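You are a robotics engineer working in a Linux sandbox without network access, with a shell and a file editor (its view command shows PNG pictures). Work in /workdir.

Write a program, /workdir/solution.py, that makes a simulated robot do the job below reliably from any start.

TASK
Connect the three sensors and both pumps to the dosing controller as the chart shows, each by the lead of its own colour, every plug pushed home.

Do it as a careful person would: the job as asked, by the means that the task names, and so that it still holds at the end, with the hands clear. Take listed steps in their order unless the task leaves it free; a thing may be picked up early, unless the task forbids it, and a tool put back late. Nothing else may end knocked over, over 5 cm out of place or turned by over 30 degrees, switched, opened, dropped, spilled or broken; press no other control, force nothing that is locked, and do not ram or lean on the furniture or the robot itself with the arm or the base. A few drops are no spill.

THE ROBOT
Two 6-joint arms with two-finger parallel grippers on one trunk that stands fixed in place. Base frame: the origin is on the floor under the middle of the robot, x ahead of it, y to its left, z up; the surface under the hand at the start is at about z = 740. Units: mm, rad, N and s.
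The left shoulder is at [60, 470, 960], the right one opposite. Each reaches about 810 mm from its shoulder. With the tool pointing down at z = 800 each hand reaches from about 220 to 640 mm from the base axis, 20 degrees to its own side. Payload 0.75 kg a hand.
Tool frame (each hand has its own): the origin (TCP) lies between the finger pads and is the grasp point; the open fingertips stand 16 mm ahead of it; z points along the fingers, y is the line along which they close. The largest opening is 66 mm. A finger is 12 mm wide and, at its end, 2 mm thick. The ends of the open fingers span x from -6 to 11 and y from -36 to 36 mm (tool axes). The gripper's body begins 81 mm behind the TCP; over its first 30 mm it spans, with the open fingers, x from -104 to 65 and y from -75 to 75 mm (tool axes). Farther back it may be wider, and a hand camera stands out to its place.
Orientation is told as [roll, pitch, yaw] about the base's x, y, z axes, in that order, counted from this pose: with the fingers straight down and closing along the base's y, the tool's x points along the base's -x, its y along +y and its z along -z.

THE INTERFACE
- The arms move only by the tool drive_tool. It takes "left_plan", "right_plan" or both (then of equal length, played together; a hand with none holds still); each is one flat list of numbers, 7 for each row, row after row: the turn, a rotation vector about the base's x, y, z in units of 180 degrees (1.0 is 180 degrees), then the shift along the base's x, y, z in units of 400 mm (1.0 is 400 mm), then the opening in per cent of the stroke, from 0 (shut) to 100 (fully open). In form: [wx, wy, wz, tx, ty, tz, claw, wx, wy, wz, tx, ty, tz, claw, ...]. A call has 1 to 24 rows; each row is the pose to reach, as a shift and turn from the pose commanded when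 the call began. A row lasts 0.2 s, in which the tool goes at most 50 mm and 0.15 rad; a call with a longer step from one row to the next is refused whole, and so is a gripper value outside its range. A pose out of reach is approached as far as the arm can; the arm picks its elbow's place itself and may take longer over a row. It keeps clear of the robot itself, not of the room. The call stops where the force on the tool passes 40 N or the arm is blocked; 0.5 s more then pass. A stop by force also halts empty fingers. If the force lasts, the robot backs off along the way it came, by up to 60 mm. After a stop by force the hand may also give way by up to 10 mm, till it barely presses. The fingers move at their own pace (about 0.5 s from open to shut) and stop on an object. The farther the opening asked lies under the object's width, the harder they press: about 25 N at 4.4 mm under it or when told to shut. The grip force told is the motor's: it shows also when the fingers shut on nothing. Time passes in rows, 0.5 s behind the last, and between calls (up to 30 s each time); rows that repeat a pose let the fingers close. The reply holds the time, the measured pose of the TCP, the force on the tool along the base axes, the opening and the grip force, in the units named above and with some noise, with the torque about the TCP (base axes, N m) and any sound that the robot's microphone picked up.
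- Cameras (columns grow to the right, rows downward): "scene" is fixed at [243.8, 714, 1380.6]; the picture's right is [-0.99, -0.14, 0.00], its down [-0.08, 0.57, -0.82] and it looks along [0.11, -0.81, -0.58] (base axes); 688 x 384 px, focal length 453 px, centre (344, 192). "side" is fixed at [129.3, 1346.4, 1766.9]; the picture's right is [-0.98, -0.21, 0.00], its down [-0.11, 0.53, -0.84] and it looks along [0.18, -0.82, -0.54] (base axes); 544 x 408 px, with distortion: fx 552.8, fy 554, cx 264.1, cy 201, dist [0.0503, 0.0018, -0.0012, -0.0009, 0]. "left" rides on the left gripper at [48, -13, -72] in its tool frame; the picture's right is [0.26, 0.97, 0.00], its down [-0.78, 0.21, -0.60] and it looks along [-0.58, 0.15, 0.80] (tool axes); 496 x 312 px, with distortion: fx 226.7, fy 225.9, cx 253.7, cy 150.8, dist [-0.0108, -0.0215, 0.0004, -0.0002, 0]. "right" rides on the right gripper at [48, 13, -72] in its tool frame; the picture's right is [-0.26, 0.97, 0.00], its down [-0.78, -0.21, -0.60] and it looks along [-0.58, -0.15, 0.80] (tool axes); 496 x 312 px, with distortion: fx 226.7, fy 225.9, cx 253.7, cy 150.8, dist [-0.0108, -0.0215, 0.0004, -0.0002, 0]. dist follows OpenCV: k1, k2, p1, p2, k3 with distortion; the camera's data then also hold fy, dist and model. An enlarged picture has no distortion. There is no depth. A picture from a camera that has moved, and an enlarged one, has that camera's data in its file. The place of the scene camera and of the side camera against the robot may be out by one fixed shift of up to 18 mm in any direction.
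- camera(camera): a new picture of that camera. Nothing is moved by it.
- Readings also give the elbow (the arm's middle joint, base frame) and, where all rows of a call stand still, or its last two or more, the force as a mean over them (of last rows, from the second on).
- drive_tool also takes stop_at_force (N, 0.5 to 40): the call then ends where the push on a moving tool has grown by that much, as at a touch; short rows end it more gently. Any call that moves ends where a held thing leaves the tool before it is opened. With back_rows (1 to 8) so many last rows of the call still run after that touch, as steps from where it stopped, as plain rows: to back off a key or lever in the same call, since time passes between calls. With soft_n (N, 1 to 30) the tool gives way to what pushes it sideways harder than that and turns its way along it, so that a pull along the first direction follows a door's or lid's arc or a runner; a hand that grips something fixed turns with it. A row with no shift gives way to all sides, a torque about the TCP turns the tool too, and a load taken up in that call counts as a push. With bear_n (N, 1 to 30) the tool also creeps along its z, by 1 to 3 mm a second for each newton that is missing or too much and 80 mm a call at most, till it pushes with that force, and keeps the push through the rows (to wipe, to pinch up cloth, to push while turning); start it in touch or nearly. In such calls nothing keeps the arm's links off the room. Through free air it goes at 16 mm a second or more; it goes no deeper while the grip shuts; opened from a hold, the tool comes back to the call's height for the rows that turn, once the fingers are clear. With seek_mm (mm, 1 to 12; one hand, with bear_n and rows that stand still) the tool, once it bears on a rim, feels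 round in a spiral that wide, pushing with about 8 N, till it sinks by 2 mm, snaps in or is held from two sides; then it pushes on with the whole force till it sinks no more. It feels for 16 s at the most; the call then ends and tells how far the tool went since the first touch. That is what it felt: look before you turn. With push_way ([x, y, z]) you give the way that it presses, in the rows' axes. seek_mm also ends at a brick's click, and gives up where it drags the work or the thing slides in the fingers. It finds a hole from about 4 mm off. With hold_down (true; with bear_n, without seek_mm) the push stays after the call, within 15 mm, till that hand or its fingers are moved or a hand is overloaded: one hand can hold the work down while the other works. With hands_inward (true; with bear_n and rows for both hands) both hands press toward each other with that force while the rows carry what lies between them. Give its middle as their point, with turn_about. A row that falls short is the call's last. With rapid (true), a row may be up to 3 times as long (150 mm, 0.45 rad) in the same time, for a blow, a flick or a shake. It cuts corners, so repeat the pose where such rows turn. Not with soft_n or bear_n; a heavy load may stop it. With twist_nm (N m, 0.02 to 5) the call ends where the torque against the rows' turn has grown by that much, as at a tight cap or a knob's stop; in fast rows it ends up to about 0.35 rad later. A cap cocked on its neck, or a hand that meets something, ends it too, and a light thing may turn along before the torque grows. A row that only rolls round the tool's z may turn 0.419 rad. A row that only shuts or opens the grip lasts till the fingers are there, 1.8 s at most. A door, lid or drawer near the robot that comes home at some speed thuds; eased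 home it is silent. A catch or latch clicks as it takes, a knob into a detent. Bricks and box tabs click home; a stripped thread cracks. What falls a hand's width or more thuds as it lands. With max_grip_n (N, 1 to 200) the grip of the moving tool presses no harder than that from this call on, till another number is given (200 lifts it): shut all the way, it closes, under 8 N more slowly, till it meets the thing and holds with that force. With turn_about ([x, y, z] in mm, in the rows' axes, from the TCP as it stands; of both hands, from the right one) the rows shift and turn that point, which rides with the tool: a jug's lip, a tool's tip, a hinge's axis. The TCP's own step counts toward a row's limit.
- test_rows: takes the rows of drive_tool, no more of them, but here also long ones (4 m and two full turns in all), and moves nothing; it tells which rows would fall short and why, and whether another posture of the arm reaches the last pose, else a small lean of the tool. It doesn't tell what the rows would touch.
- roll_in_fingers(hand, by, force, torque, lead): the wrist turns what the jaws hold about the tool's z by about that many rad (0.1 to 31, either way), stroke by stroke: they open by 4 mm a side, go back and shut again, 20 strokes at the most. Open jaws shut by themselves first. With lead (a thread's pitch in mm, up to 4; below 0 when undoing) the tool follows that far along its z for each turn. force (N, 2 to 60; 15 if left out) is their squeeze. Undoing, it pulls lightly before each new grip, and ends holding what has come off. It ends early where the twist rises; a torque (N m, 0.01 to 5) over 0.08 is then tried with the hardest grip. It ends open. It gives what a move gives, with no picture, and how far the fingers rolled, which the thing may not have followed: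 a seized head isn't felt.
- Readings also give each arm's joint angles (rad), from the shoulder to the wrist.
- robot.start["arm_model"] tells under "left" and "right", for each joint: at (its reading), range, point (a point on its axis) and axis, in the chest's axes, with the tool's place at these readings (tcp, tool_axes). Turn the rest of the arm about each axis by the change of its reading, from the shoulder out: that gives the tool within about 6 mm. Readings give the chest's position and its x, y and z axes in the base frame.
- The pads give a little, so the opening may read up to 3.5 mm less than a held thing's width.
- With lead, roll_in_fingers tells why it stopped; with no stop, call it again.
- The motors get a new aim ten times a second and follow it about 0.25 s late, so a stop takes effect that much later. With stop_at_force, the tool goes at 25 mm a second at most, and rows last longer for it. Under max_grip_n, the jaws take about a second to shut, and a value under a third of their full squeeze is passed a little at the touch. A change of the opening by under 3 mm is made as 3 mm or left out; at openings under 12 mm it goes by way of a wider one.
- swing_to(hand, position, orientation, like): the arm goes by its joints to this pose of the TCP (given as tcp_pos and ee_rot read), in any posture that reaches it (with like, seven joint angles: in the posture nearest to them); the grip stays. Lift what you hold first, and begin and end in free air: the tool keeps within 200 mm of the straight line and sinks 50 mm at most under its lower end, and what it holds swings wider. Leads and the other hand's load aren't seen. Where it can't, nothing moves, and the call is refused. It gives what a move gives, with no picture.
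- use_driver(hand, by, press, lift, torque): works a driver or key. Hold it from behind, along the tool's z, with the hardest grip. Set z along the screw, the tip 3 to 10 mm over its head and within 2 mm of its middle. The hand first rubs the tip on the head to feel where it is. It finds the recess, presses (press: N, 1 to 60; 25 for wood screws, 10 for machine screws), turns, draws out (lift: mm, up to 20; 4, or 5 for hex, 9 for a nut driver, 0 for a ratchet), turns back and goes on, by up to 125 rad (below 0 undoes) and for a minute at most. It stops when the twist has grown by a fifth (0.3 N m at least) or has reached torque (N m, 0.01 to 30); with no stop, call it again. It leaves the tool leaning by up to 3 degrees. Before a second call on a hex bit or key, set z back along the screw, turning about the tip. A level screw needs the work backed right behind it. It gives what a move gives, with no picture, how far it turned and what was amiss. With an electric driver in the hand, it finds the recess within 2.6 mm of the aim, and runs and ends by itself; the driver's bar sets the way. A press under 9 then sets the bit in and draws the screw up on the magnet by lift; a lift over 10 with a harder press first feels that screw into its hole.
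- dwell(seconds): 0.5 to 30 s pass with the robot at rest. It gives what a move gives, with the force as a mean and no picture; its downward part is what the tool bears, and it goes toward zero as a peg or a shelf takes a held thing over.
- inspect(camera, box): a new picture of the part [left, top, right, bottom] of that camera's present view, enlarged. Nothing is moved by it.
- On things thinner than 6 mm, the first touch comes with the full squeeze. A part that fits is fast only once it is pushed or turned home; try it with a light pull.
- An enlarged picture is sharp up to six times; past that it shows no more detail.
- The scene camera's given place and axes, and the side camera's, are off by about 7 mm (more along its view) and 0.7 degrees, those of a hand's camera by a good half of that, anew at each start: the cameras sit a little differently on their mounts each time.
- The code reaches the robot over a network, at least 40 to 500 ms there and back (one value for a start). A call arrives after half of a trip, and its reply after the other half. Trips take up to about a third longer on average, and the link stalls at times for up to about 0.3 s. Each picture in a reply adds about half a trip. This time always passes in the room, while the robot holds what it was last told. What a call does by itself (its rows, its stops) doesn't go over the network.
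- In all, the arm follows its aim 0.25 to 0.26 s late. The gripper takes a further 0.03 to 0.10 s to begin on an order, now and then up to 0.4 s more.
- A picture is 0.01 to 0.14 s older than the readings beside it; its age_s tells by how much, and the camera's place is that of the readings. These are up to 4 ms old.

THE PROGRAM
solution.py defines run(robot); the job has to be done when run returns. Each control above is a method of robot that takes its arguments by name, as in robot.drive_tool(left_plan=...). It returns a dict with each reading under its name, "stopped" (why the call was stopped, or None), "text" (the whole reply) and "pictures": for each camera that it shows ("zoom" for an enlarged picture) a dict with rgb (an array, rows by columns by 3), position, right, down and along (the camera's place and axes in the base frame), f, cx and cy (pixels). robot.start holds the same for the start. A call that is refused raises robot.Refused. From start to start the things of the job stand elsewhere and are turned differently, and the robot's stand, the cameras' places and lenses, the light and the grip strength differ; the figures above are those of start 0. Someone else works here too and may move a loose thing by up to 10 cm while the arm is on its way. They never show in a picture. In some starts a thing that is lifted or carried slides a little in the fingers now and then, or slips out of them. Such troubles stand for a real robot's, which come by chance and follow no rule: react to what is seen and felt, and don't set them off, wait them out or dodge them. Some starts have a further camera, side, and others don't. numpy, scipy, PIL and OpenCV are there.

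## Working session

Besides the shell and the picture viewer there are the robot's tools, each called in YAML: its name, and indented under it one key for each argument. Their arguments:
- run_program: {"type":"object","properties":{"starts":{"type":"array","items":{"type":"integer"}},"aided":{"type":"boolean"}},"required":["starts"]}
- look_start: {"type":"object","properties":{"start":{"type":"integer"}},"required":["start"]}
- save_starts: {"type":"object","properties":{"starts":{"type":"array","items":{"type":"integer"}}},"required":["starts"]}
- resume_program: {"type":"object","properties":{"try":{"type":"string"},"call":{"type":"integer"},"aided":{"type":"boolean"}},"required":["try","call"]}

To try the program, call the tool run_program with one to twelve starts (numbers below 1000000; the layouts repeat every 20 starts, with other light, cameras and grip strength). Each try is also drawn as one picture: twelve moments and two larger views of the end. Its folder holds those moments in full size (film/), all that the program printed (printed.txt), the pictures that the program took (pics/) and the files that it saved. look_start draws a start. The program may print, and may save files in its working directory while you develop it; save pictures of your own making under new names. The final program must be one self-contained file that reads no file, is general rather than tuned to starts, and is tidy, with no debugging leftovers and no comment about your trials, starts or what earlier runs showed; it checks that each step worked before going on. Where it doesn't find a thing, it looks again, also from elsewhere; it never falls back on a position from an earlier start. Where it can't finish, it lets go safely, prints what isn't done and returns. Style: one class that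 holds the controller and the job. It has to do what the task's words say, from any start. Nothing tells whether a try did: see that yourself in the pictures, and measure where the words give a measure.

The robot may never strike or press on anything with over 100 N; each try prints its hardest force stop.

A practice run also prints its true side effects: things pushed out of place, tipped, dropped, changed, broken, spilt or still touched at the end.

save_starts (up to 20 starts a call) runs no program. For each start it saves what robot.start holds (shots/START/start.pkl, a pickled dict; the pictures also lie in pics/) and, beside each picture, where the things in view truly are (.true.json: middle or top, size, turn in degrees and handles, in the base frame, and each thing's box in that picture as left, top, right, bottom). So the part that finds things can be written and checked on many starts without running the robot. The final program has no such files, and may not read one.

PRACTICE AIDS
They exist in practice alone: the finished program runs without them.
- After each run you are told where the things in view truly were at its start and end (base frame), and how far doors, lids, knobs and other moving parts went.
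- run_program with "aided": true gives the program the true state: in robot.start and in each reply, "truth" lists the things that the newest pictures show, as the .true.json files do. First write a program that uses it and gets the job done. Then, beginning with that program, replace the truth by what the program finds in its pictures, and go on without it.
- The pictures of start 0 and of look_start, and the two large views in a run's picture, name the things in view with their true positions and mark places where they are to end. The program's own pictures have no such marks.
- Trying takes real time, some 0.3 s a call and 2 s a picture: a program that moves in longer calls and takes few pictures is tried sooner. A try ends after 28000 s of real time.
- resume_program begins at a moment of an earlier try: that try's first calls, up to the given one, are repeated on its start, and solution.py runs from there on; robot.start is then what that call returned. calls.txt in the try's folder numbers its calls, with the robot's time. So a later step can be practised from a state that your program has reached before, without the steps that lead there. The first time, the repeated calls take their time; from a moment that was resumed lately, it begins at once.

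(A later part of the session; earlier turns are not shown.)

```bash
cd /workdir && cat src/b_core.py
```

```text
class Wiring:
    """The controller of both arms, and the job."""

    # Unknowns of one arm: joint offsets, joint sag, the camera's shift and turn on its mount.
    ARM_SPREAD = np.r_[np.array([1.2, 1, 1, 2, 2, 2, 0.01, 0.5, 0.5, 0.7, 0.7, 0.01]) * DEG,
                       [5.0] * 3, [0.4 * DEG] * 3]
    ROW_SPREAD = np.array([100, 100, 1.5, 8 * DEG])
    VIEW_SPREAD = np.r_[[0.8] * 3, [0.2 * DEG] * 3]
    # The joints: half the band in which friction holds them, and their stiffness (N mm / rad).
    FRICTION = np.array([5, 14, 9, 7, 6, 9]) * 1e-3
    STIFFNESS = np.array([270, 450, 410, 80, 140, 36]) * 1e3

    def __init__(self, robot):
        self.robot = robot
        self.reply = robot.start
        self.arms = {name: self.new_arm(name, index) for index, name in enumerate(SIDE)}
        self.unknowns = np.zeros(40)
        self.covariance = np.diag(np.r_[self.ARM_SPREAD, self.ARM_SPREAD, self.ROW_SPREAD] ** 2)
        self.row_found = False
        self.plugged = {}
        self.loose = []
        self.table_views = []
        self.vain_searches = self.jolts = 0
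        self.setbacks, self.snags, self.tugs = Counter(), Counter(), Counter()
        self.failed_grips = []

    def new_arm(self, name, index):
        start = self.robot.start
        model, chest = start["arm_model"][name], np.array(start["chest position"])
        axes = np.array(model["axis"], float)[JOINTS]
        lowest, highest = np.array(model["range"])[JOINTS].T
        home = pose(chest + model["tcp"])
        left, _, right = np.linalg.svd(np.array(model["tool_axes"]).T)
        home[:3, :3] = left @ right
        arm = Record(name=name, side=SIDE[name], slots=slice(18 * index, 18 * index + 18), home=home,
                     at=np.array(model["at"])[JOINTS], middle=(highest + lowest) / 2, travel=(highest - lowest) / 2,
                     points=np.array(model["point"])[JOINTS] + chest,
                     axes=axes / np.linalg.norm(axes, axis=1, keepdims=True),
                     white=white_of(start["pictures"][name]["rgb"]),
                     opening=STROKE, working=True, held=None)
        arm.mount = inverse(self.read_pose(arm)) @ self.camera_pose(start["pictures"][name])
        arm.joints = backward(arm, self.read_pose(arm))
        arm.command = arm.joints.copy()
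        arm.lag = np.c_[np.zeros(6), self.FRICTION]
        arm.lag_covariance = np.array([np.diag([0.02, 0.5 * f]) ** 2 for f in self.FRICTION])
        return arm

    # ------------------------------------------------------------ where things truly are

    def read_pose(self, arm):
        return pose(self.reply[arm.name + "_tcp_pos"], *self.reply[arm.name + "_ee_rot"]) @ FINGERS_DOWN

    def width(self, arm):
        return self.reply[arm.name + "_grip_width"]

    def force(self, arm):
        return np.array(self.reply[arm.name + "_ft_force"])

    @staticmethod
    def camera_pose(picture):
        camera = pose(picture["position"])
        left, _, right = np.linalg.svd(np.c_[picture["right"], picture["down"], picture["along"]])
        camera[:3, :3] = left @ right
        return camera

    def load(self, arm, joints):
        """The lever of the hand's weight about each joint, in half metres."""
        weight = pose((0, 0, -130))
        return -jacobian(lambda q: forward(arm, q) @ weight, joints)[2] / 500

    def joint_errors(self, arm, load, unknowns):
        own = unknowns[arm.slots]
        return own[:6] + own[6:12] * load

    def true_tool(self, arm, joints=None):
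        joints = arm.joints if joints is None else joints
        return forward(arm, joints + self.joint_errors(arm, self.load(arm, joints), self.unknowns))

    def joints_for(self, arm, tool):
        """What the joints read when the tool is truly at this pose."""
        joints = backward(arm, tool)
        if joints is None:
            raise RuntimeError("a pose is out of reach")
        return joints - self.joint_errors(arm, self.load(arm, joints), self.unknowns)

    def true_mount(self, arm, unknowns):
        return nudged(arm.mount, unknowns[arm.slots][12:])

    def row(self, unknowns=None):
        x, y, z, yaw = (self.unknowns if unknowns is None else unknowns)[36:40]
        return pose((x, y, TABLE + SOCKET_HEIGHT + z), yaw=yaw)

    def socket(self, key):
        return self.row() @ pose(Y * SOCKETS[key])

    def look(self, arm, box=None):
        """A picture from a hand's camera, of the whole view or of a box in it."""
        height, width = self.robot.start["pictures"][arm.name]["rgb"].shape[:2]
        box = [0, 0, width, height] if box is None else box
        picture = self.robot.inspect(camera=arm.name, box=[float(edge) for edge in box])["pictures"]["zoom"]
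        joints = backward(arm, self.camera_pose(picture) @ inverse(arm.mount))
        view = Record(arm=arm, image=(picture["rgb"] / arm.white).astype(np.float32), f=picture["f"],
                      centre=np.array([picture["cx"], picture["cy"]]),
                      joints=arm.joints if joints is None else joints)
        self.place_view(view, self.true_tool(arm, view.joints))
        return view

    def place_view(self, view, tool):
        view.tool = tool
        view.camera = tool @ self.true_mount(view.arm, self.unknowns)

    def look_at(self, arm, point, zoom):
        """An enlarged picture round a point that is given in the tool frame."""
        start = self.robot.start["pictures"][arm.name]
        size = np.array(start["rgb"].shape[1::-1], float)
        lens = Record(camera=self.true_mount(arm, self.unknowns), f=start["f"],
                      centre=np.array([start["cx"], start["cy"]]))
        corner = np.clip(project(lens, point) - size / zoom / 2, 0, size - size / zoom)
        return self.look(arm, np.r_[corner, corner + size / zoom])

    def calibrate_mount(self, arm, views):
        """Finds where the camera sits on the hand from where it sees the open fingertips."""
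        corners = fingertip_rays(views)
        if corners is None:
            return False
        width = self.width(arm)
        slopes, errors = [], []
        for side, ray in zip((-1, 1), corners):
            across = np.linalg.svd(ray[None])[2][1:]
            slopes.append(across)
            errors.append(across @ ([TIP_CORNER[0], side * width / 2, TIP_CORNER[1]] - arm.mount[:3, 3]))
        slopes, errors = np.vstack(slopes), np.concatenate(errors)
        shift = np.linalg.lstsq(slopes, errors, rcond=None)[0]
        if np.abs(slopes @ shift - errors).max() > 1.0 or np.linalg.norm(shift) > 20:
            return False
        slots = np.arange(12, 15) + arm.slots.start
        self.unknowns[slots] = shift
        self.covariance[slots, slots] = 0.7 ** 2
        return True

    def match_rings(self, view):
        """Whole rings in the view, as (socket, pixel); the first time, this also places the row."""
        rings = [ring for ring in whole_rings(view) if abs(ring[2][2] - TABLE - SOCKET_HEIGHT) < 40]

        def matches(row, gate):
            pairs = {}
            for (colour, pixel, place), key in itertools.product(rings, SOCKETS):
                gap = np.linalg.norm(carried(row, Y * SOCKETS[key]) - place)
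                if key[0] == colour and gap < pairs.get(key, (gate,))[0]:
                    pairs[key] = (gap, pixel)
            return pairs

        if self.row_found:
            return {key: pixel for key, (_, pixel) in matches(self.row(), 45).items()}
        best = (0, None, {})
        for (colour, _, place), key, yaw in itertools.product(rings, SOCKETS, np.arange(-30, 31, 3) * DEG):
            if key[0] == colour:
                row = pose(place, yaw=yaw) @ pose(-Y * SOCKETS[key])
                pairs = matches(row, 22)
                score = sum(1 - gap / 44 for gap, _ in pairs.values())
                if score > best[0]:
                    best = (score, row, pairs)
        _, row, pairs = best
        if len(pairs) < 4:
            return {}
        self.unknowns[[36, 37, 39]] = row[0, 3], row[1, 3], heading(row)
        self.row_found = True
        return {key: pixel for key, (_, pixel) in pairs.items()}

    def sight_rings(self, view, rough=False, learn=True):
        """Fits the view to the socket rings in it, and tells how many points of each it saw.

        With learn, the arm's calibration and the place of the row are updated as well.
        """
        centres = self.match_rings(view) if rough else {}
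        if not self.row_found or (rough and not centres):
            return {}
        arm, load = view.arm, self.load(view.arm, view.joints)

        def camera_in_row(state):
            tool = forward(arm, view.joints + self.joint_errors(arm, load, state))
            return nudged(inverse(self.row(state)) @ tool @ self.true_mount(arm, state), state[40:])

        prior = np.r_[self.unknowns, np.zeros(6)]
        information = np.diag(np.r_[np.zeros(40), self.VIEW_SPREAD ** -2])
        information[:40, :40] = np.linalg.inv(self.covariance)
        state, seen, total = prior.copy(), {}, information
        chain = jacobian(camera_in_row, state)
        local = Record(**vars(view))
        for reach in [0, 0] * rough + [4.0, 2.0, 1.2]:
            local.camera = camera_in_row(state)
            if reach:
                sockets = {key: pose(Y * y) for key, y in SOCKETS.items()
                           if in_picture(local, project(local, Y * y), -60) and scale_at(local, Y * y) > 0.7}
                arcs = {key: ring_arcs(local, key[0], socket, reach) for key, socket in sockets.items()}
            else:
                arcs = {key: (np.tile(Y * SOCKETS[key], (2, 1)), np.eye(2), np.tile(pixel, (2, 1)))
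                        for key, pixel in centres.items()}
            seen = {key: len(arc[0]) for key, arc in arcs.items() if len(arc[0])}
            if not seen:
                return {}
            points, normals, pixels = (np.vstack(part) for part in zip(*arcs.values()))
            errors = ((pixels - project(local, points)) * normals).sum(1)
            slopes = -edge_slopes(local, points, normals, local.camera[:3, 3]) @ chain
            scale = scale_at(local, points.mean(0))
            tolerance = max(0.6, reach * scale / 4) if reach else 30.0
            step, total = robust_step(slopes, errors, information, state - prior, tolerance, 0.6 + 0.15 * scale)
            state += step
        if np.median(np.abs(errors - slopes @ step)) > 0.4 + 0.15 * scale:
            return {}
        if learn:
            self.unknowns, self.covariance = state[:40], np.linalg.inv(total)[:40, :40]
        self.place_view(view, self.row() @ camera_in_row(state) @ inverse(self.true_mount(arm, self.unknowns)))
        return seen

    # ------------------------------------------------------------ moving

    def drive(self, arm, path):
        """Sends commanded poses as rows of one call; tells whether the arm followed them to the end."""
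        start = forward(arm, arm.command)
        rows = []
        for tool in path:
            change = change_between(start, tool)
            rows += [*change[3:] / np.pi, *change[:3] / 400, 100 * arm.opening / STROKE]
        self.reply = self.robot.drive_tool(**{arm.name + "_plan": [float(x) for x in rows]})
        joints = backward(arm, self.read_pose(arm))
        arm.joints = np.array(self.reply[arm.name + "_joint angles"])[JOINTS] if joints is None else joints
        command = backward(arm, path[-1])
        astray = np.linalg.norm(change_between(path[-1], self.read_pose(arm)) * [1, 1, 1, 200, 200, 200]) > 80
        followed = not (astray or self.reply["stopped"])
        if not followed or command is None:
            command = arm.joints + arm.lag[:, 0]
            arm.lag_covariance[:, 0, 0] += 0.02 ** 2
        arm.command = arm.joints + wrapped(command - arm.joints)
        return followed

    @staticmethod
    def path_between(arm, first, last, stride):
        """Poses on a straight line between two postures; the tool turns as the joints would turn it."""
        start, end = forward(arm, first), forward(arm, last)
        count = max(1, int(np.ceil(np.linalg.norm(end[:3, 3] - start[:3, 3]) / stride)))
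        while True:
            shares = np.arange(1, count + 1)[:, None] / count
            path = [forward(arm, joints) for joints in first + (last - first) * shares]
            for tool, position in zip(path, start[:3, 3] + (end[:3, 3] - start[:3, 3]) * shares):
                wrist = position - tool[:3, 2] * WRIST - arm.points[1]
                tool[:3, 3] = position - wrist * max(0, 1 - FULL_STRETCH / np.linalg.norm(wrist))
            steps = np.array([change_between(a, b) for a, b in zip([start] + path, path)])
            if np.linalg.norm(steps[:, 3:], axis=1).max() < 0.13 and np.linalg.norm(steps[:, :3], axis=1).max() < 48:
                return path
            count += 1 + count // 8

    def learn_lag(self, arm, before, asked):
        """Updates, for each joint, the middle and the width of the band in which friction holds it."""
        moved, lag = arm.joints - before, arm.command - arm.joints
        distance = np.linalg.norm(moved)
        for joint in range(6):
            arm.lag_covariance[joint] += np.diag([(0.001 + 0.015 * distance) ** 2, (0.0003 + 0.002 * distance) ** 2])
            slope = np.array([1.0, np.sign(asked[joint])])
            surprise = lag[joint] - slope @ arm.lag[joint]
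            if slope[1] and (moved[joint] * slope[1] > 0.003 or surprise * slope[1] > 0):
                spread = arm.lag_covariance[joint] @ slope
                gain = spread / (slope @ spread + 0.001 ** 2)
                arm.lag[joint] += gain * surprise
                arm.lag_covariance[joint] -= np.outer(gain, spread)
        arm.lag[:, 1] = np.clip(arm.lag[:, 1], 0.2 * self.FRICTION, 3 * self.FRICTION)

    def command_for(self, arm, joints, start):
        """The command that brings the joints to these angles against their friction."""
        asked = joints - start
        asked[np.abs(asked) < 0.0007] = 0
        middle, width = arm.lag.T
        resting = np.clip(arm.command, joints + middle - 0.6 * width, joints + middle + 0.6 * width)
        return np.where(asked == 0, resting, joints + middle + np.sign(asked) * width), asked

    def move(self, arm, tool, stride=35.0, via=(), may_spin=False):
        """Takes the tool to a true pose in one go; unless it may spin round, the wrist stops at its limit."""
        before = arm.joints
        postures = [before] + [self.joints_for(arm, waypoint) for waypoint in (*via, tool)]
        for last, joints in zip(postures, postures[1:]):
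            if not may_spin and abs(joints[5] - last[5]) > np.pi:
                joints[5] = np.copysign(arm.travel[5] - JOINT_MARGIN, last[5])
        command, asked = self.command_for(arm, postures[-1], postures[-2])
        commands = [arm.command] + [joints + arm.lag[:, 0] for joints in postures[1:-1]] + [command]
        path = [row for first, last in zip(commands, commands[1:])
                for row in self.path_between(arm, first, last, stride)]
        path.append(path[-1])
        for first in range(0, len(path), 21):
            if not self.drive(arm, path[first:first + 21]):
                self.jolts += 1
                raise RuntimeError(self.reply["stopped"] or "the arm did not get there")
        if not via:
            self.learn_lag(arm, before, asked)

    def miss(self, arm, tool):
        return tool[:3, 3] - self.true_tool(arm)[:3, 3]

    def servo(self, arm, tool, tolerance, stride=35.0, tries=4):
        """Moves to a true pose, and again until the tool is within the tolerance of it."""
        for _ in range(tries):
            self.move(arm, tool, stride)
            if np.linalg.norm(self.miss(arm, tool)) < tolerance:
                break

    def set_opening(self, arm, opening):
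        arm.opening = opening
        self.drive(arm, [forward(arm, arm.command)] * 3)
        return self.width(arm)
```

```bash
cd /workdir && sed -n 1,380p src/c_job.py
```

```text
    def travel(self, arm, tool, stride=35.0):
        """Goes to a pose, with the other arm out of the way."""
        for other in self.arms.values():
            if other is not arm:
                self.park(other)
        arm.working = True
        self.go_round(arm, tool, stride)

    def go_round(self, arm, tool, stride):
        """Goes to a pose, by way of higher poses if the straight way is too near to things."""
        start, points = self.true_tool(arm), self.outline(arm, arm.opening)
        enough = min(15, self.clearance(start, points) - 2, self.clearance(tool, points) - 2)
        routes = []
        for lift in (0, 30, 60, 100, 140):
            via = [self.stepped_back(arm, end, min(start[2, 3], tool[2, 3]) + lift) for end in (start, tool)] if lift else []
            postures = [arm.joints] + [backward(arm, waypoint) for waypoint in via + [tool]]
            if any(joints is None for joints in postures):
                continue
            gap = min(self.clearance(row, points) for first, last in zip(postures, postures[1:])
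                      for row in self.path_between(arm, first, last, 20))
            routes.append((gap, -lift, via))
            if gap >= enough:
                break
        if not routes or max(routes)[0] < enough - 8:
            raise RuntimeError("there is no clear way to a pose")
        self.move(arm, tool, stride, max(routes)[2], may_spin=True)

    def stepped_back(self, arm, tool, height):
        """The pose raised to at least this height, drawn toward the open table and kept in reach."""
        lift = max(0, height - tool[2, 3])
        inward = np.clip(((STAND_FRONT + self.row()[0, 3]) / 2 - tool[0, 3]) / 300, -0.3, 0.3)
        tool = pose(lift * (Z + inward * X)) @ tool
        wrist = carried(tool, -Z * WRIST) - arm.points[1]
        return pose(-wrist * max(0, 1 - (FULL_STRETCH - 12) / np.linalg.norm(wrist))) @ tool

    def park(self, arm):
        if arm.working:
            self.go_round(arm, hand((250, 380 * arm.side, 1000), yaw=-25 * arm.side), 35.0)
            arm.working = False

    # ------------------------------------------------------------ judging poses

    def outline(self, arm, opening):
        """The hand's points, with those of the plug that it holds."""
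        if arm.held is None:
            return hand_points(opening)
        plug = carried(arm.held, np.outer((-24, 0, 14, 28), X))
        return np.vstack([hand_points(2 * HALF_WIDTH), np.c_[plug, (4, 8, 8, 3)]])

    def clearance(self, tool, points):
        """How far the hand keeps from the devices, the chart, the table, the stand and the plugged plugs."""
        if not self.row_found:
            return np.inf
        x, y, z = carried(inverse(self.row()) @ tool, points[:, :3]).T
        gaps = [np.max([-x, z - DEVICE_TOP, np.abs(y) - ROW_HALF_LENGTH], axis=0),
                np.maximum(CHART_BEHIND - x, z - CHART_TOP),
                z + SOCKET_HEIGHT + 12 * (points[:, 2] > -20),
                stand_gap(carried(tool, points[:, :3])) - 4]
        gaps += [np.linalg.norm([np.minimum(x + 45, 0), y - SOCKETS[key], z], axis=0) - 9 for key in self.plugged]
        return np.min(gaps - points[:, 3])

    def strain(self, arm, tool, points):
        """How awkward a pose is for the arm and how tight for the hand; infinite if it is not to be had."""
        stretch = np.linalg.norm(carried(tool, -Z * WRIST) - arm.points[1])
        joints = backward(arm, tool) if stretch < FULL_STRETCH - 12 else None
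        if joints is None or joints[4] < 0.2 or np.any(np.abs(joints - arm.middle) > arm.travel - JOINT_MARGIN):
            return np.inf
        gap = self.clearance(tool, points)
        if tool[0, 3] < STAND_FRONT + 150:
            as_sent = raised(forward(arm, joints - self.unknowns[arm.slots][:6]), -7)
            gap = min(gap, stand_gap(carried(as_sent, points[:, :3])).min() - KEEP_OFF)
        if gap < 1:
            return np.inf
        excess = (stretch - 520) / 35, (0.5 - joints[4]) / 0.2, (abs(joints[5]) - 2.5) / 0.25, (10 - gap) / 6
        return np.sum(np.maximum(0, excess) ** 2)

    def aimed(self, arm, point, distance, lean, tilt, yaw):
        """The pose from which the camera sees a point clear of the fingers."""
        tool = hand(lean=lean, tilt=tilt, yaw=yaw)
        sight = arm.mount[:3, 3] + distance * np.array([-0.33, 0.08 * arm.side, 0.94])
        return pose(point - carried(tool, sight)) @ tool

    def seated(self, socket, colour, roll, depth):
        """The pose of a plug whose tip is this deep in a socket."""
        return socket @ pose(X * (depth - HALF_LENGTH - PIN[colour]), roll=roll * DEG)

    def best_roll(self, arm, key, held):
        """The easiest roll about the socket's axis for putting a held plug in: (cost, roll)."""
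        socket, points, choices = self.socket(key), hand_points(30), []
        for roll in range(-40, 41, 10):
            home, before = (self.seated(socket, key[0], roll, depth) @ inverse(held) for depth in (PIN[key[0]], -30))
            cost = self.strain(arm, home, points) + self.strain(arm, raised(before, 20), points) / 4
            choices.append((cost + (roll / 25) ** 2, roll))
        return min(choices)

    def go_to_see(self, point, distance, stances):
        """Goes to the easiest stance (cost, arm, tilt, yaw) that has a point in view; gives its arm."""
        choices = []
        for cost, arm, tilt, yaw in stances:
            tool = self.aimed(arm, point, distance, 0, tilt, yaw)
            choices.append((cost + self.strain(arm, tool, hand_points(arm.opening)) + (not arm.working), arm, tool))
        cost, arm, tool = cheapest(choices)
        if cost == np.inf:
            return None
        self.travel(arm, tool)
        return arm

    # ------------------------------------------------------------ finding the devices

    def calibrate(self, arm):
        """Finds the camera's place on the hand, the row of sockets, and the errors of the arm."""
        views = []
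        for x, y, z in ((300, 200, 920), (280, 100, 940), (260, 300, 900), (320, 160, 980), (240, 180, 900)):
            self.travel(arm, hand((x, y * arm.side, z)))
            views.append(self.look_at(arm, (8, 0, 15), 2.0))
            if len(views) > 1 and self.calibrate_mount(arm, views):
                break
        for x, y, yaw in ((540, 60, -10), (480, -40, -30), (580, 200, 0), (460, 140, -20), (620, 20, -20)):
            if self.row_found:
                break
            self.travel(arm, self.aimed(arm, (x, y * arm.side, TABLE + SOCKET_HEIGHT), 320, 0, 30, yaw * arm.side))
            self.sight_rings(self.look_at(arm, (20, 0, 15), 1.2), rough=True)
        if not self.row_found:
            raise RuntimeError("the sockets were not found")
        sightings = 0
        for y, distance, lean, tilt, yaw in ((70, 230, 0, 32, -25), (240, 200, 15, 30, 15), (120, 190, -20, 22, -5),
                                             (40, 200, 10, 35, -45), (250, 250, 0, 25, -15), (180, 260, 0, 35, 0)):
            tool = self.aimed(arm, carried(self.row(), Y * y * arm.side), distance, lean * arm.side, tilt,
                              yaw * arm.side + heading(self.row()) / DEG)
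            if sightings < 4 and self.strain(arm, tool, hand_points(STROKE)) < np.inf:
                self.travel(arm, tool)
                sightings += bool(self.sight_rings(self.look_at(arm, (20, 0, 15), 1.2), rough=True))

    # ------------------------------------------------------------ finding the plugs

    def open_sockets(self, colour):
        return [key for key in SOCKETS if key[0] == colour and key not in self.plugged]

    @staticmethod
    def in_clear_view(view, points):
        """Whether points lie well within the picture, and clear of the fingers."""
        x, _, z = ((points - view.camera[:3, 3]) @ view.tool[:3, :3]).T
        return in_picture(view, project(view, points), 12) & (-x < 0.5 * z)

    def note_plugs(self, view):
        """Brings the list of loose plugs up to date with a view of the table."""
        cords, eye = cords_in(view), view.camera[:3, 3]
        for colour in HUE:
            seated = [carried(self.socket(key), -X * 16) for key in self.plugged if key[0] == colour]

            def wanted(place):
                x, y, _ = carried(inverse(self.row()), place)
                sight = (place - eye) / np.linalg.norm(place - eye)
                return ((x < -4 or abs(y) > ROW_HALF_LENGTH) and np.linalg.norm(place - eye) < 480
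                        and all(np.linalg.norm(np.cross(sight, plug - eye)) > 18 for plug in seated))

            count = len(self.open_sockets(colour))
            found = lying_plugs(view, colour, wanted) if count else []
            for plug in found:
                plug.fresh = bool(self.in_clear_view(view, plug.pose[:3, 3]))
                note_room(view, cords, plug)
            kept = [plug for plug in self.loose if plug.colour == colour
                    and not self.in_clear_view(view, plug.pose[:3, 3])]
            for plug in found:
                twins = [old for old in kept if np.linalg.norm(old.pose[:3, 3] - plug.pose[:3, 3]) < 15]
                if plug.fresh or not any(old.fresh for old in twins):
                    kept = [old for old in kept if not any(old is twin for twin in twins)] + [plug]
            kept.sort(key=lambda plug: -plug.quality - 0.15 * plug.fresh)
            self.loose = [plug for plug in self.loose if plug.colour != colour] + kept[:count]
        view.cords = cords
        self.table_views = [view] + self.table_views[:7]

    def overlook(self, place, yaw, distance, arms):
        """Looks down on a place on the table from the easiest pose that is turned about this way."""
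        arm = self.go_to_see(place, distance, [((turn / 90) ** 2 + (tilt + 10) / 30, arm, tilt, yaw / DEG + turn)
                                               for arm in arms for turn in range(-180, 180, 20)
                                               for tilt in (-10, 5, 20)])
        if arm:
            self.note_plugs(self.look(arm))

    def search(self, colours, thorough):
        """Looks over the table until the plugs of these colours, or at least one of them, are known."""
        missing = sum(len(self.open_sockets(colour)) for colour in colours)
        side = 1 if sum(SOCKETS[colour, "device"] for colour in colours) > 0 else -1
        x, y, _ = self.row()[:3, 3]
        places = [(x - 170, y + along * side, -90 * side) for along in (50, 170, -60, 290)]
        if thorough:
            places += [(x - back, y + along * side, 0) for back in (70, 200, 320) for along in (100, 330, -130)]
            places += [(x - 170, y + along * side, -90 * side) for along in (420, -200, -340)]
        for x, y, yaw in places:
            if sum(plug.colour in colours for plug in self.loose) >= (1 if thorough else missing):
                return
            self.overlook(np.array([max(x, STAND_FRONT + 50), y, TABLE]), (yaw + 55 * side * self.vain_searches) * DEG,
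                          290 - 30 * self.vain_searches, self.arms.values())
        self.vain_searches += thorough and not self.loose

    # ------------------------------------------------------------ choosing what to do next

    def socket_for(self, plug):
        """A free socket for a plug; of two plugs, each gets the one that leaves the lead uncrossed."""
        keys = sorted(self.open_sockets(plug.colour), key=SOCKETS.get)
        others = [other for other in self.loose if other.colour == plug.colour and other is not plug]
        if len(keys) == 1 or not others:
            return max(keys, key=lambda key: key[1] == "device")
        left = plug.pose[:3, 1] + others[0].pose[:3, 1]
        return keys[int(left @ (plug.pose[:3, 3] - others[0].pose[:3, 3]) > 0)]

    def plan_for(self, plug):
        """The best hand and grip for a plug; a grip that can't put it in may still serve to move it."""
        key, flat = self.socket_for(plug), pose(plug.pose[:3, 3], yaw=heading(plug.pose))
        roll, pitch, _ = rotation_vector(flat[:3, :3].T @ plug.pose[:3, :3]) / DEG
        points = hand_points(plug.opening)
        best = Record(cost=np.inf, plug=plug, key=key, arm=None)
        for arm, tilt in itertools.product(self.arms.values(), (22, 17, 27, 12, 32, 2, -12)):
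            cost, lean = min((self.strain(arm, flat @ grip_on_plug(lean, tilt, plug.shift), points)
                              + ((lean - roll / 2) / 12) ** 2, lean) for lean in (0, 8, -8, 16, -16, 24, -24, 32, -32))
            cost += min(((tilt + pitch - 22) / 12) ** 2, 3) + 0.5 * (not arm.working)
            cost += 2 * sum(self.failed_grips.count((key, arm.name, tilt + near)) for near in (-5, 0, 5))
            if cost < best.cost:
                held = inverse(grip_on_plug(0, tilt + pitch - 3, plug.shift + 3))
                cost += min(10, self.best_roll(arm, key, held)[0])
            if cost < best.cost:
                best = Record(cost=cost, plug=plug, key=key, arm=arm, lean=lean, tilt=tilt)
        return best

    def choose(self):
        """The next plug: one that lies clear, near the devices, and hasn't given trouble."""
        def cost(plan):
            plug = plan.plug
            distance = -carried(inverse(self.row()), plug.pose[:3, 3])[0]
            return (0.15 * min(plan.cost, 50) + 3 * plug.crowding + 5 * plug.covered + 4 * (1 - plug.quality)
                    + distance / 30 + 3 * self.setbacks[plug.colour] - 0.5 * plug.fresh
                    + 2 * bool(plan.arm and not plan.arm.working))

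        self.loose = [plug for plug in self.loose if self.open_sockets(plug.colour)]
        for _ in range(12):
            if not self.loose:
                self.search([colour for colour in HUE if self.open_sockets(colour)], thorough=True)
            if not self.loose:
                break
            plan = min(map(self.plan_for, self.loose), key=cost)
            plug = plan.plug
            if plug.fresh:
                return plan
            self.forget(plug)
            self.overlook(plug.pose[:3, 3], heading(plug.pose), 220, [plan.arm] if plan.arm else self.arms.values())
        raise RuntimeError("no loose plug was seen clearly")

    def forget(self, plug):
        self.loose = [other for other in self.loose if other is not plug]

    # ------------------------------------------------------------ picking a plug up

    @staticmethod
    def above(plan, height):
        """The pose of the planned grip, drawn back along the fingers' lean to this height."""
        flat = pose(plan.plug.pose[:3, 3], yaw=heading(plan.plug.pose))
        flat[2, 3] = max(flat[2, 3] - 0.5, TABLE + 5.5)
        lift = pose(rotation(X * plan.lean * DEG) @ Z * height)
        return flat @ lift @ grip_on_plug(plan.lean, plan.tilt, plan.plug.shift)

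    def close_look(self, plan):
        """Goes to just above a plug and looks at it again from there."""
        arm, plug = plan.arm, plan.plug
        arm.opening = 32
        self.travel(arm, self.above(plan, 48))
        view = self.look_at(arm, carried(inverse(self.true_tool(arm)), plug.pose[:3, 3]), 1.8)
        found = lying_plugs(view, plug.colour, lambda place: np.linalg.norm(place - plug.pose[:3, 3]) < 25)
        found = [seen for seen in found if seen.pose[:3, 0] @ plug.pose[:3, 0] > 0.9]
        if not found:
            plug.fresh = False
            raise RuntimeError("the plug is no longer where it was")
        seen = min(found, key=lambda seen: np.linalg.norm(seen.pose[:3, 3] - plug.pose[:3, 3]))
        plug.pose = seen.pose
        note_room(view, cords_in(view), plug)

    def pick(self, plan, picky):
        """Grips a plug and lifts it; if picky, it lets go again, and gives False, where it catches another lead."""
        arm, plug = plan.arm, plan.plug
        arm.opening = plug.opening
        self.snags[plug.colour] += 1
        self.lower(arm, lambda height: self.above(plan, height))
        width = self.set_opening(arm, 0)
        if not NARROWEST_GRIP < width < WIDEST_GRIP:
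            raise RuntimeError(f"the fingers hold {width} mm, not a plug")
        held = squeezed(inverse(self.true_tool(arm)) @ plug.pose, width)
        if picky and other_lead_caught(self.look_at(arm, held[:3, 3], 3.0), plug.colour, held, width):
            self.release(arm)
            return False
        arm.held = held
        self.forget(plug)
        clear = self.above(plan, 25)
        self.move(arm, self.stepped_back(arm, clear, clear[2, 3] + 45), 12, via=[clear])
        self.measure_held(arm, plug.colour, self.look_at(arm, arm.held[:3, 3], 3.0))
        self.snags[plug.colour] = 0
        return True

    def lower(self, arm, above):
        """Brings the open fingers down round a thing; `above` gives the pose at each height over it."""
        self.move(arm, above(30))
        self.servo(arm, above(16), 2.5, tries=3)
        self.unsettle()
        self.move(arm, above(7), 6)
        blocked = self.miss(arm, above(7))[2] < -5 and self.force(arm)[2] > 20
        for _ in range(0 if blocked else 2):
            self.move(arm, above(0), 6)
            if np.linalg.norm(self.miss(arm, above(0))) < (3.6 if self.force(arm)[2] > 11 else 2.0):
                break
        if np.linalg.norm(self.miss(arm, above(0))) > 7:
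            raise RuntimeError("something is in the way of the fingers")
        if self.force(arm)[2] > 15:
            self.ease_off(arm)

    def unsettle(self):
        """Marks all loose plugs as possibly moved."""
        for plug in self.loose:
            plug.fresh = False

    def measure_held(self, arm, colour, view):
        """Finds how the plug sits between the fingers, where it may have slid and turned."""
        if self.width(arm) < NARROWEST_GRIP:
            raise RuntimeError("the plug has slipped out")
        guess = view.tool @ squeezed(arm.held, self.width(arm))
        plug, quality = fit_plug(view, colour, guess, (3, 1.2, 3, 0.03 + askew(self.width(arm)) / 3, 0.12, 0.03))
        to_beat = quality + 0.08
        for x, z, pitch in grid((0, -6, 6), (0, -4), (0, -0.25, 0.25, -0.5, 0.5)):
            if quality > 0.68:
                break
            other, agreement = fit_plug(view, colour, guess @ pose((x, 0, z), pitch=pitch), (3, 1.2, 3, 0.15, 0.12, 0.03))
            if agreement > max(quality, to_beat):
                plug, quality = other, agreement
        if quality < 0.45:
            raise RuntimeError("the plug can't be made out between the fingers")
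        arm.held = inverse(view.tool) @ plug

    def tug(self, plug):
        """Draws a plug that is covered or hard to get at into the open by its cord."""
        self.snags[plug.colour] = 0
        self.tugs[plug.colour, len(self.open_sockets(plug.colour))] += 1
        self.overlook(carried(plug.pose, -X * 100), heading(plug.pose), 270, self.arms.values())
        view, points, choices = self.table_views[0], hand_points(18), []
        for length, place in cord_behind(view, plug):
            beside = carried(place, grid((-8, 0, 8), (-12, -9, -6, 6, 9, 12), (0,)))
            crowding = sampled(view.cords, project(view, beside)[None]).mean()
            for arm, turn, lean in itertools.product(self.arms.values(), (0, np.pi), (0, 8, -8)):
                tool = raised(place, 2) @ pose(yaw=turn) @ grip_on_plug(lean, 0, 0)
                cost = self.strain(arm, tool, points) + length / 40 + 20 * crowding + abs(lean) / 8 + (not arm.working)
                choices.append((cost, arm, tool, length))
        cost, arm, tool, length = cheapest(choices or [(np.inf, None, None, None)])
        if cost == np.inf:
            raise RuntimeError("the cord can't be gripped")
        goal = self.tug_goal(arm, plug, tool, length)
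        arm.opening = 18
        self.travel(arm, raised(tool, 48))
        self.lower(arm, lambda height: raised(tool, height))
        if self.set_opening(arm, 0) < 0.5:
            raise RuntimeError("the fingers missed the cord")
        self.move(arm, raised(goal, 8), 15, via=[raised(tool, 15), raised(goal, 15)])
        self.release(arm)

    def tug_goal(self, arm, plug, tool, length):
        """Where to take a cord that is gripped this far from its plug, without straining its other end."""
        def openness(place):
            return min(place[0] - STAND_FRONT, -carried(inverse(self.row()), place)[0], 100)

        start, points, choices = plug.pose[:3, 3], hand_points(30), [(np.inf, None)]
        anchors = [carried(self.socket(key), -X * 40) for key in self.plugged if key[0] == plug.colour]
        for shift in grid(range(-210, 211, 30), range(-210, 211, 30), (0,)):
            goal = pose(shift) @ tool
            way = (goal[:3, 3] - start) * [1, 1, 0]
            distance = np.linalg.norm(way)
            drawn = distance - length
            if drawn < 90 and all(np.linalg.norm(goal[:3, 3] - anchor) < CORD_LENGTH - length for anchor in anchors):
                end = pose(start + way / max(distance, 1) * max(drawn, 25), yaw=np.arctan2(-way[1], -way[0]))
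                gain = openness(end[:3, 3]) + min(drawn, 70) / 2 - 60 * self.clutter(end)
                choices.append((self.strain(arm, raised(goal, 8), points) * 3 + np.linalg.norm(shift) / 7 - gain, goal))
        cost, goal = cheapest(choices)
        if cost == np.inf:
            raise RuntimeError("there is no room to draw the cord")
```

```bash
cd /workdir && sed -n 381,725p src/c_job.py
```

```text
        return goal

    # ------------------------------------------------------------ putting a plug in

    def sight_socket(self, arm, key):
        """Looks at the held plug and its socket together; gives the socket's pose as the arm knows it."""
        view = self.look_at(arm, carried(arm.held, X * 4), 2.7)
        self.sight_rings(view, learn=False)
        self.measure_held(arm, key[0], view)
        return self.true_tool(arm, view.joints) @ inverse(view.tool) @ self.socket(key)

    def tip_of(self, arm, target):
        """Where the tip of the held plug is in the frame of the socket that it is to go into."""
        return carried(inverse(target.socket) @ self.true_tool(arm) @ arm.held, X * (HALF_LENGTH + PIN[target.colour]))

    def holding(self, arm, target, tip):
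        """The tool's pose that puts the tip of the held plug at this place in the socket's frame."""
        return self.seated(target.socket @ pose(tip), target.colour, target.roll, 0) @ inverse(arm.held)

    def press(self, arm, target, tip, force, guided):
        """Goes toward a place and presses along the pin; tells whether the plug clicked.

        Each joint is led ahead by what it will yield to the force and, when the hole guides
        the pin, by the friction that it meets on the straight way in.
        """
        tool = self.holding(arm, target, tip)
        start = self.joints_for(arm, pose(-3 * target.socket[:3, 0]) @ tool) if guided else arm.joints
        command, _ = self.command_for(arm, self.joints_for(arm, tool), start)
        point = arm.held @ pose(X * (HALF_LENGTH + PIN[target.colour]))
        levers = jacobian(lambda joints: forward(arm, joints) @ point, arm.joints)[:3]
        command += levers.T @ target.socket[:3, 0] * force / self.STIFFNESS
        path = self.path_between(arm, arm.command, command, 2.5)[-12:]
        self.drive(arm, path + path[-1:])
        if self.width(arm) < NARROWEST_GRIP:
            raise RuntimeError("the plug has slipped out")
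        return "snap" in self.reply["text"] or "click" in self.reply["text"]

    def push_home(self, arm, target, aim):
        """Feels the pin into its hole and pushes it on, ever harder; tells whether it clicked home."""
        home, stalls, tip = PIN[target.colour], 0, self.tip_of(arm, target)
        for _ in range(18):
            depth, off = tip[0], tip[1:] - aim
            if depth < 1.2:
                push = (3.5 + 2 * stalls, *(aim - 0.5 * off * bool(stalls))), 0, False
            elif depth < 3.5 and stalls % 2 and np.linalg.norm(off) > 0.7:
                push = (depth + 2, *(aim - 0.5 * off)), 3, False
            elif depth < home - 5.5:
                push = (depth + 3, *aim), 6 + 4 * stalls, True
            else:
                push = (depth + 1.5, *aim), 13 + 4 * stalls, True
            clicked = self.press(arm, target, *push)
            tip = self.tip_of(arm, target)
            if clicked:
                self.seat(arm, target, aim)
                return True
            stalls = 0 if tip[0] - depth > 2.5 else stalls + (tip[0] - depth < 1)
            patience = 2 if self.reply["stopped"] or tip[0] > home + 0.5 else np.interp(tip[0], (1.2, 3.5), (2, 5))
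            if stalls > patience or np.linalg.norm(tip[1:] - aim) > 4:
                break
        return False

    def seat(self, arm, target, aim):
        """Pushes a plug that is past its catch on, until it bears firmly on the socket."""
        for force in (12, 15, 18, 21):
            depth = self.tip_of(arm, target)[0]
            self.press(arm, target, (depth + 1, *aim), force, True)
            firm = force >= 18 or -self.force(arm) @ target.socket[:3, 0] > 22
            if self.reply["stopped"] or (firm and self.tip_of(arm, target)[0] - depth < 0.6):
                break

    def line_up(self, arm, key, target, aim):
        """Brings the pin to just before its hole, looking again while the plug shifts in the fingers."""
        for _ in range(4):
            for depth in (-17, -8):
                self.move(arm, self.holding(arm, target, (depth, *aim)))
            held = arm.held
            target.socket = self.sight_socket(arm, key)
            if np.linalg.norm(change_between(held, arm.held) * [1, 1, 1, 30, 30, 30]) < 3.5:
                break
            cost, target.roll = self.best_roll(arm, key, arm.held)
            if cost == np.inf:
                raise RuntimeError("the plug has turned too far in the fingers")
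        self.move(arm, self.holding(arm, target, (-2.5, *aim)))

    def shed_cord(self, arm, target):
        """Draws the plug back and points its pin down, so that a cord that lies across the pin slides off."""
        points, choices = self.outline(arm, 0), []
        for back, height, pitch in grid((80, 120, 160, 200), (50, 80), (60, 45, 30)):
            tool = target.socket @ pose((-back, 0, height), pitch=pitch * DEG) @ inverse(arm.held)
            choices.append((self.strain(arm, tool, points) + (back - height) / 60 - pitch / 8, tool))
        cost, tool = cheapest(choices)
        self.move(arm, self.holding(arm, target, (-45, 0, 20)), 15)
        if cost < np.inf:
            self.travel(arm, tool, 20)

    def insert(self, arm, key, roll):
        """Brings the held plug to a socket and pushes it home."""
        target = Record(socket=self.socket(key), colour=key[0], roll=roll)
        for aims in ([(0, 0.3)], [(0, 0.3), (0.8, 1.0)], [(0, 0.3), (-0.8, -0.6)]):
            self.travel(arm, self.holding(arm, target, (-42, 0, 30)), 20)
            self.sight_rings(self.look_at(arm, (0, 0, 15), 1.4))
            target.socket = self.socket(key)
            self.move(arm, self.holding(arm, target, (-26, 0, 3)), 15)
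            for aim in np.array(aims):
                self.line_up(arm, key, target, aim)
                home = self.push_home(arm, target, aim)
                self.ease_off(arm)
                if home:
                    self.plugged[key] = target.roll
                    return
                self.draw_out(arm, target)
            self.shed_cord(arm, target)
        raise RuntimeError("the plug does not go in")

    def draw_out(self, arm, target):
        self.move(arm, self.holding(arm, target, (-10, *self.tip_of(arm, target)[1:])), 4)

    def ease_off(self, arm):
        """Takes the push off the arm, where it stands."""
        self.drive(arm, self.path_between(arm, arm.command, arm.joints + arm.lag[:, 0], 8.0)[-20:])

    def release(self, arm):
        """Opens the fingers and draws them straight back."""
        self.set_opening(arm, 30)
        arm.held = None
        clear = self.true_tool(arm) @ pose(-Z * 30)
        self.move(arm, self.stepped_back(arm, clear, clear[2, 3] + 25), 15, via=[clear])

    def connect(self, plan):
        """Takes a plug to its socket, unless it has to be freed or gripped anew first."""
        arm, key, plug = plan.arm, plan.key, plan.plug
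        self.close_look(plan)
        picky = self.tugs[plug.colour, len(self.open_sockets(plug.colour))] < 2
        if (picky and plug.covered) or not self.pick(plan, picky):
            self.tug(plug)
            return
        cost, roll = self.best_roll(arm, key, arm.held)
        if cost > 10:
            self.lay_down(arm, key)
            return
        self.insert(arm, key, roll)
        self.release(arm)
        gap = self.gap_seen(arm, key)
        if gap is not None and gap > GAP_ALLOWED:
            self.check(key)

    # ------------------------------------------------------------ making sure that a plug is home

    def gap_seen(self, arm, key):
        """How far a plug stands out of its socket: infinite if the socket is empty, None if unclear."""
        view = self.look_at(arm, carried(inverse(self.true_tool(arm)) @ self.socket(key), -X * 8), 2.2)
        ring = self.sight_rings(view).get(key, 0)
        socket, fits = self.socket(key), []
        for yaw in (0, 0.17, -0.17):
            home = self.seated(socket @ pose(X * 5, yaw=yaw), key[0], self.plugged[key], PIN[key[0]] - 5)
            for back, roll in itertools.product((0, 5, 10), (0, 0.5, -0.5)):
                guess = home @ pose(-X * back, roll=roll)
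                plug, quality = fit_plug(view, key[0], guess, (3, 0.5, 0.5, 0.2, 0.02, 0.02))
                fits.append((quality - back / 100 - abs(yaw) / 2, -carried(inverse(socket) @ plug, X * HALF_LENGTH)[0]))
            if max(fits)[0] > 0.6:
                break
        quality, gap = max(fits)
        if ring and quality > 0.42:
            return gap
        return np.inf if ring > 40 else None

    def gap_of(self, key):
        """Looks at a plug, from other sides if need be; one that stays unclear counts as a little out."""
        for turn in (0, 40, -40):
            arm = self.go_to_see(self.socket(key)[:3, 3], 165,
                                 [(abs(aside) / 20 + abs(tilt - 22) / 10, arm, tilt, turn + aside)
                                  for arm in self.arms.values() for tilt in (22, 32, 12) for aside in (0, 20, -20)])
            gap = self.gap_seen(arm, key) if arm else None
            if gap is not None:
                return gap
        return 2 * GAP_ALLOWED

    def put_right(self, key, gap, anew):
        """Takes hold of a plug in its socket and pushes it on, or draws it out and puts it in anew."""
        grips = [(arm, inverse(grip_on_plug(0, tilt, 0))) for arm in self.arms.values() for tilt in (22, 12, 32)]
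        cost, roll, arm, held = cheapest([(*self.best_roll(arm, key, held), arm, held) for arm, held in grips])
        if cost == np.inf:
            raise RuntimeError("the plug can't be reached")
        depth = PIN[key[0]] - gap

        def above(height):
            return self.seated(self.socket(key), key[0], roll, depth) @ inverse(held) @ pose(-Z * height)

        arm.opening = 28
        self.travel(arm, above(48))
        self.sight_rings(self.look_at(arm, (0, 0, 50), 1.6))
        self.lower(arm, above)
        if self.set_opening(arm, 0) < NARROWEST_GRIP:
            del self.plugged[key]
            raise RuntimeError("the plug is not in its socket")
        arm.held, self.plugged[key] = held, roll
        target = Record(socket=self.socket(key), colour=key[0], roll=roll)
        target.socket = target.socket @ pose(self.tip_of(arm, target) - X * depth)
        if anew:
            self.draw_out(arm, target)
            del self.plugged[key]
            self.shed_cord(arm, target)
            self.insert(arm, key, roll)
        else:
            (self.seat if gap < 3 else self.push_home)(arm, target, np.zeros(2))
            self.ease_off(arm)
        self.release(arm)

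    def check(self, key):
        """Makes sure that a plug is home, by a push or by plugging it anew; tells whether it was so."""
        for anew in (False, True):
            gap = self.gap_of(key)
            if gap <= GAP_ALLOWED:
                return not anew
            if gap == np.inf:
                del self.plugged[key]
                break
            self.put_right(key, gap, anew)
        return False

    # ------------------------------------------------------------ putting a plug aside

    def clutter(self, place):
        """The share of the table round a plug's pose that leads covered when it was last seen."""
        points = carried(place, grid(range(-24, 29, 4), range(-24, 25, 4), (-4,)))
        shares = np.full(len(points), 0.1)
        for view in self.table_views[::-1]:
            seen = self.in_clear_view(view, points)
            shares[seen] = sampled(view.cords, project(view, points)[None])[0][seen]
        return shares.mean()

    def lay_down(self, arm, key):
        """Lays the held plug on a free place from which it can be taken to its socket."""
        grip = grip_on_plug(0, 22, 0)
        taker = min(self.arms.values(), key=lambda other: self.best_roll(other, key, inverse(grip))[0])
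        points, choices = hand_points(30), []
        for back, along, yaw in grid((100, 130, 160, 200, 240), range(-150, 151, 30), range(-90, 91, 30)):
            place = self.socket(key) @ pose((-back, along, 7 - SOCKET_HEIGHT), yaw=yaw * DEG)
            cost = self.strain(arm, place @ inverse(arm.held), points) + self.strain(taker, place @ grip, points)
            if cost < np.inf:
                choices.append((cost + 30 * self.clutter(place) + (back + abs(along) + abs(yaw)) / 150, place))
        if not choices:
            raise RuntimeError("there is no place to lay the plug down")
        place = cheapest(choices)[1]
        tool = place @ inverse(arm.held)
        self.travel(arm, raised(tool, 55), 20)
        self.move(arm, raised(tool, 12), 15)
        self.move(arm, raised(tool, 1), 6)
        self.release(arm)
        self.expect_plug(key[0], place)

    def expect_plug(self, colour, place):
        self.loose.append(Record(colour=colour, pose=place, quality=0.8, fresh=False, covered=False,
                                 crowding=0, shift=0, opening=28))

    def put_back(self, arm, key):
        """Draws the held plug away from the sockets and lays it down."""
        tool = self.true_tool(arm)
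        back = 20 * self.row()[:3, 0] * (carried(inverse(self.row()), tool[:3, 3])[0] > -70)
        self.move(arm, self.stepped_back(arm, pose(-back) @ tool, 815), 10, via=[pose(-back) @ tool])
        self.lay_down(arm, key)

    def note_lost(self, key, place):
        """A plug that left the fingers lies below this place or, till it is checked, counts as in its socket."""
        if np.linalg.norm(place[:3, 3] - self.socket(key)[:3, 3]) < HALF_LENGTH + PIN[key[0]]:
            self.plugged[key] = 0
        else:
            self.expect_plug(key[0], pose((*place[:2, 3], TABLE + 7), yaw=heading(place)))

    def let_go(self, key):
        """After a step that failed: puts down whatever a hand holds, and lifts the hand clear."""
        self.unsettle()
        for arm in self.arms.values():
            if arm.held is not None and key not in self.plugged:
                if self.width(arm) > NARROWEST_GRIP and self.attempt(self.put_back, arm, key):
                    continue
                if arm.held is not None:
                    self.note_lost(key, self.true_tool(arm) @ arm.held)
            if arm.opening == 0 or self.true_tool(arm)[2, 3] < TABLE + 65:
                self.attempt(self.release, arm)

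    # ------------------------------------------------------------ the job

    def attempt(self, step, *arguments):
        """Runs a step; gives False, and prints why, if it goes wrong."""
        try:
            return step(*arguments) is not False
        except (RuntimeError, ValueError, self.robot.Refused) as trouble:
            print(f"{step.__name__.replace('_', ' ')}: {trouble}")
            return False

    def prepare(self, first):
        """Calibrates each arm, and has it look for the leads of the devices on its side."""
        for side in (first, -first):
            self.calibrate(next(arm for arm in self.arms.values() if arm.side == side))
            self.search([colour for colour in HUE if SOCKETS[colour, "device"] * side > 0], thorough=False)

    def next_plug(self):
        """Connects one more plug, or at least brings one to a better place."""
        plan = self.choose()
        if plan.arm is None or self.snags[plan.plug.colour] > 1:
            self.setbacks[plan.plug.colour] += 0.5
            worked = self.attempt(self.tug, plan.plug)
        else:
            worked = self.attempt(self.connect, plan)
            self.failed_grips += [(plan.key, plan.arm.name, plan.tilt)] * (not worked)
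        if not worked:
            self.setbacks[plan.plug.colour] += 1
            self.let_go(plan.key)

    def check_all(self):
        """Looks at every plug; gives those that were not home."""
        side = 1 if self.arms["left"].working else -1
        doubtful = []
        for key in sorted(self.plugged, key=lambda key: -side * SOCKETS[key]):
            if not self.attempt(self.check, key):
                doubtful.append(key)
                self.let_go(key)
        return doubtful

    def work(self):
        """Connects the plugs and looks them over, until all are home; gives those that are not."""
        steps, doubtful = 0, []
        for _ in range(5):
            while len(self.plugged) < len(SOCKETS) and steps < 45 and self.vain_searches < 3 and self.jolts < 15:
                steps += 1
                self.attempt(self.next_plug)
            doubtful = self.check_all()
            if not doubtful or self.jolts >= 15:
                break
        return [key for key in SOCKETS if key not in self.plugged or key in doubtful]

    def run(self):
        ready = any(self.attempt(self.prepare, first) for first in (1, -1, 1, -1))
        left = self.work() if ready else list(SOCKETS)
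        for arm in self.arms.values():
            self.attempt(self.park, arm)
        for colour, end in left:
            print(f"not done: the {colour} lead is not home in the {DEVICE[colour] if end == 'device' else end}")
        if not left:
            print("all ten plugs are home")


def run(robot):
    Wiring(robot).run()
```

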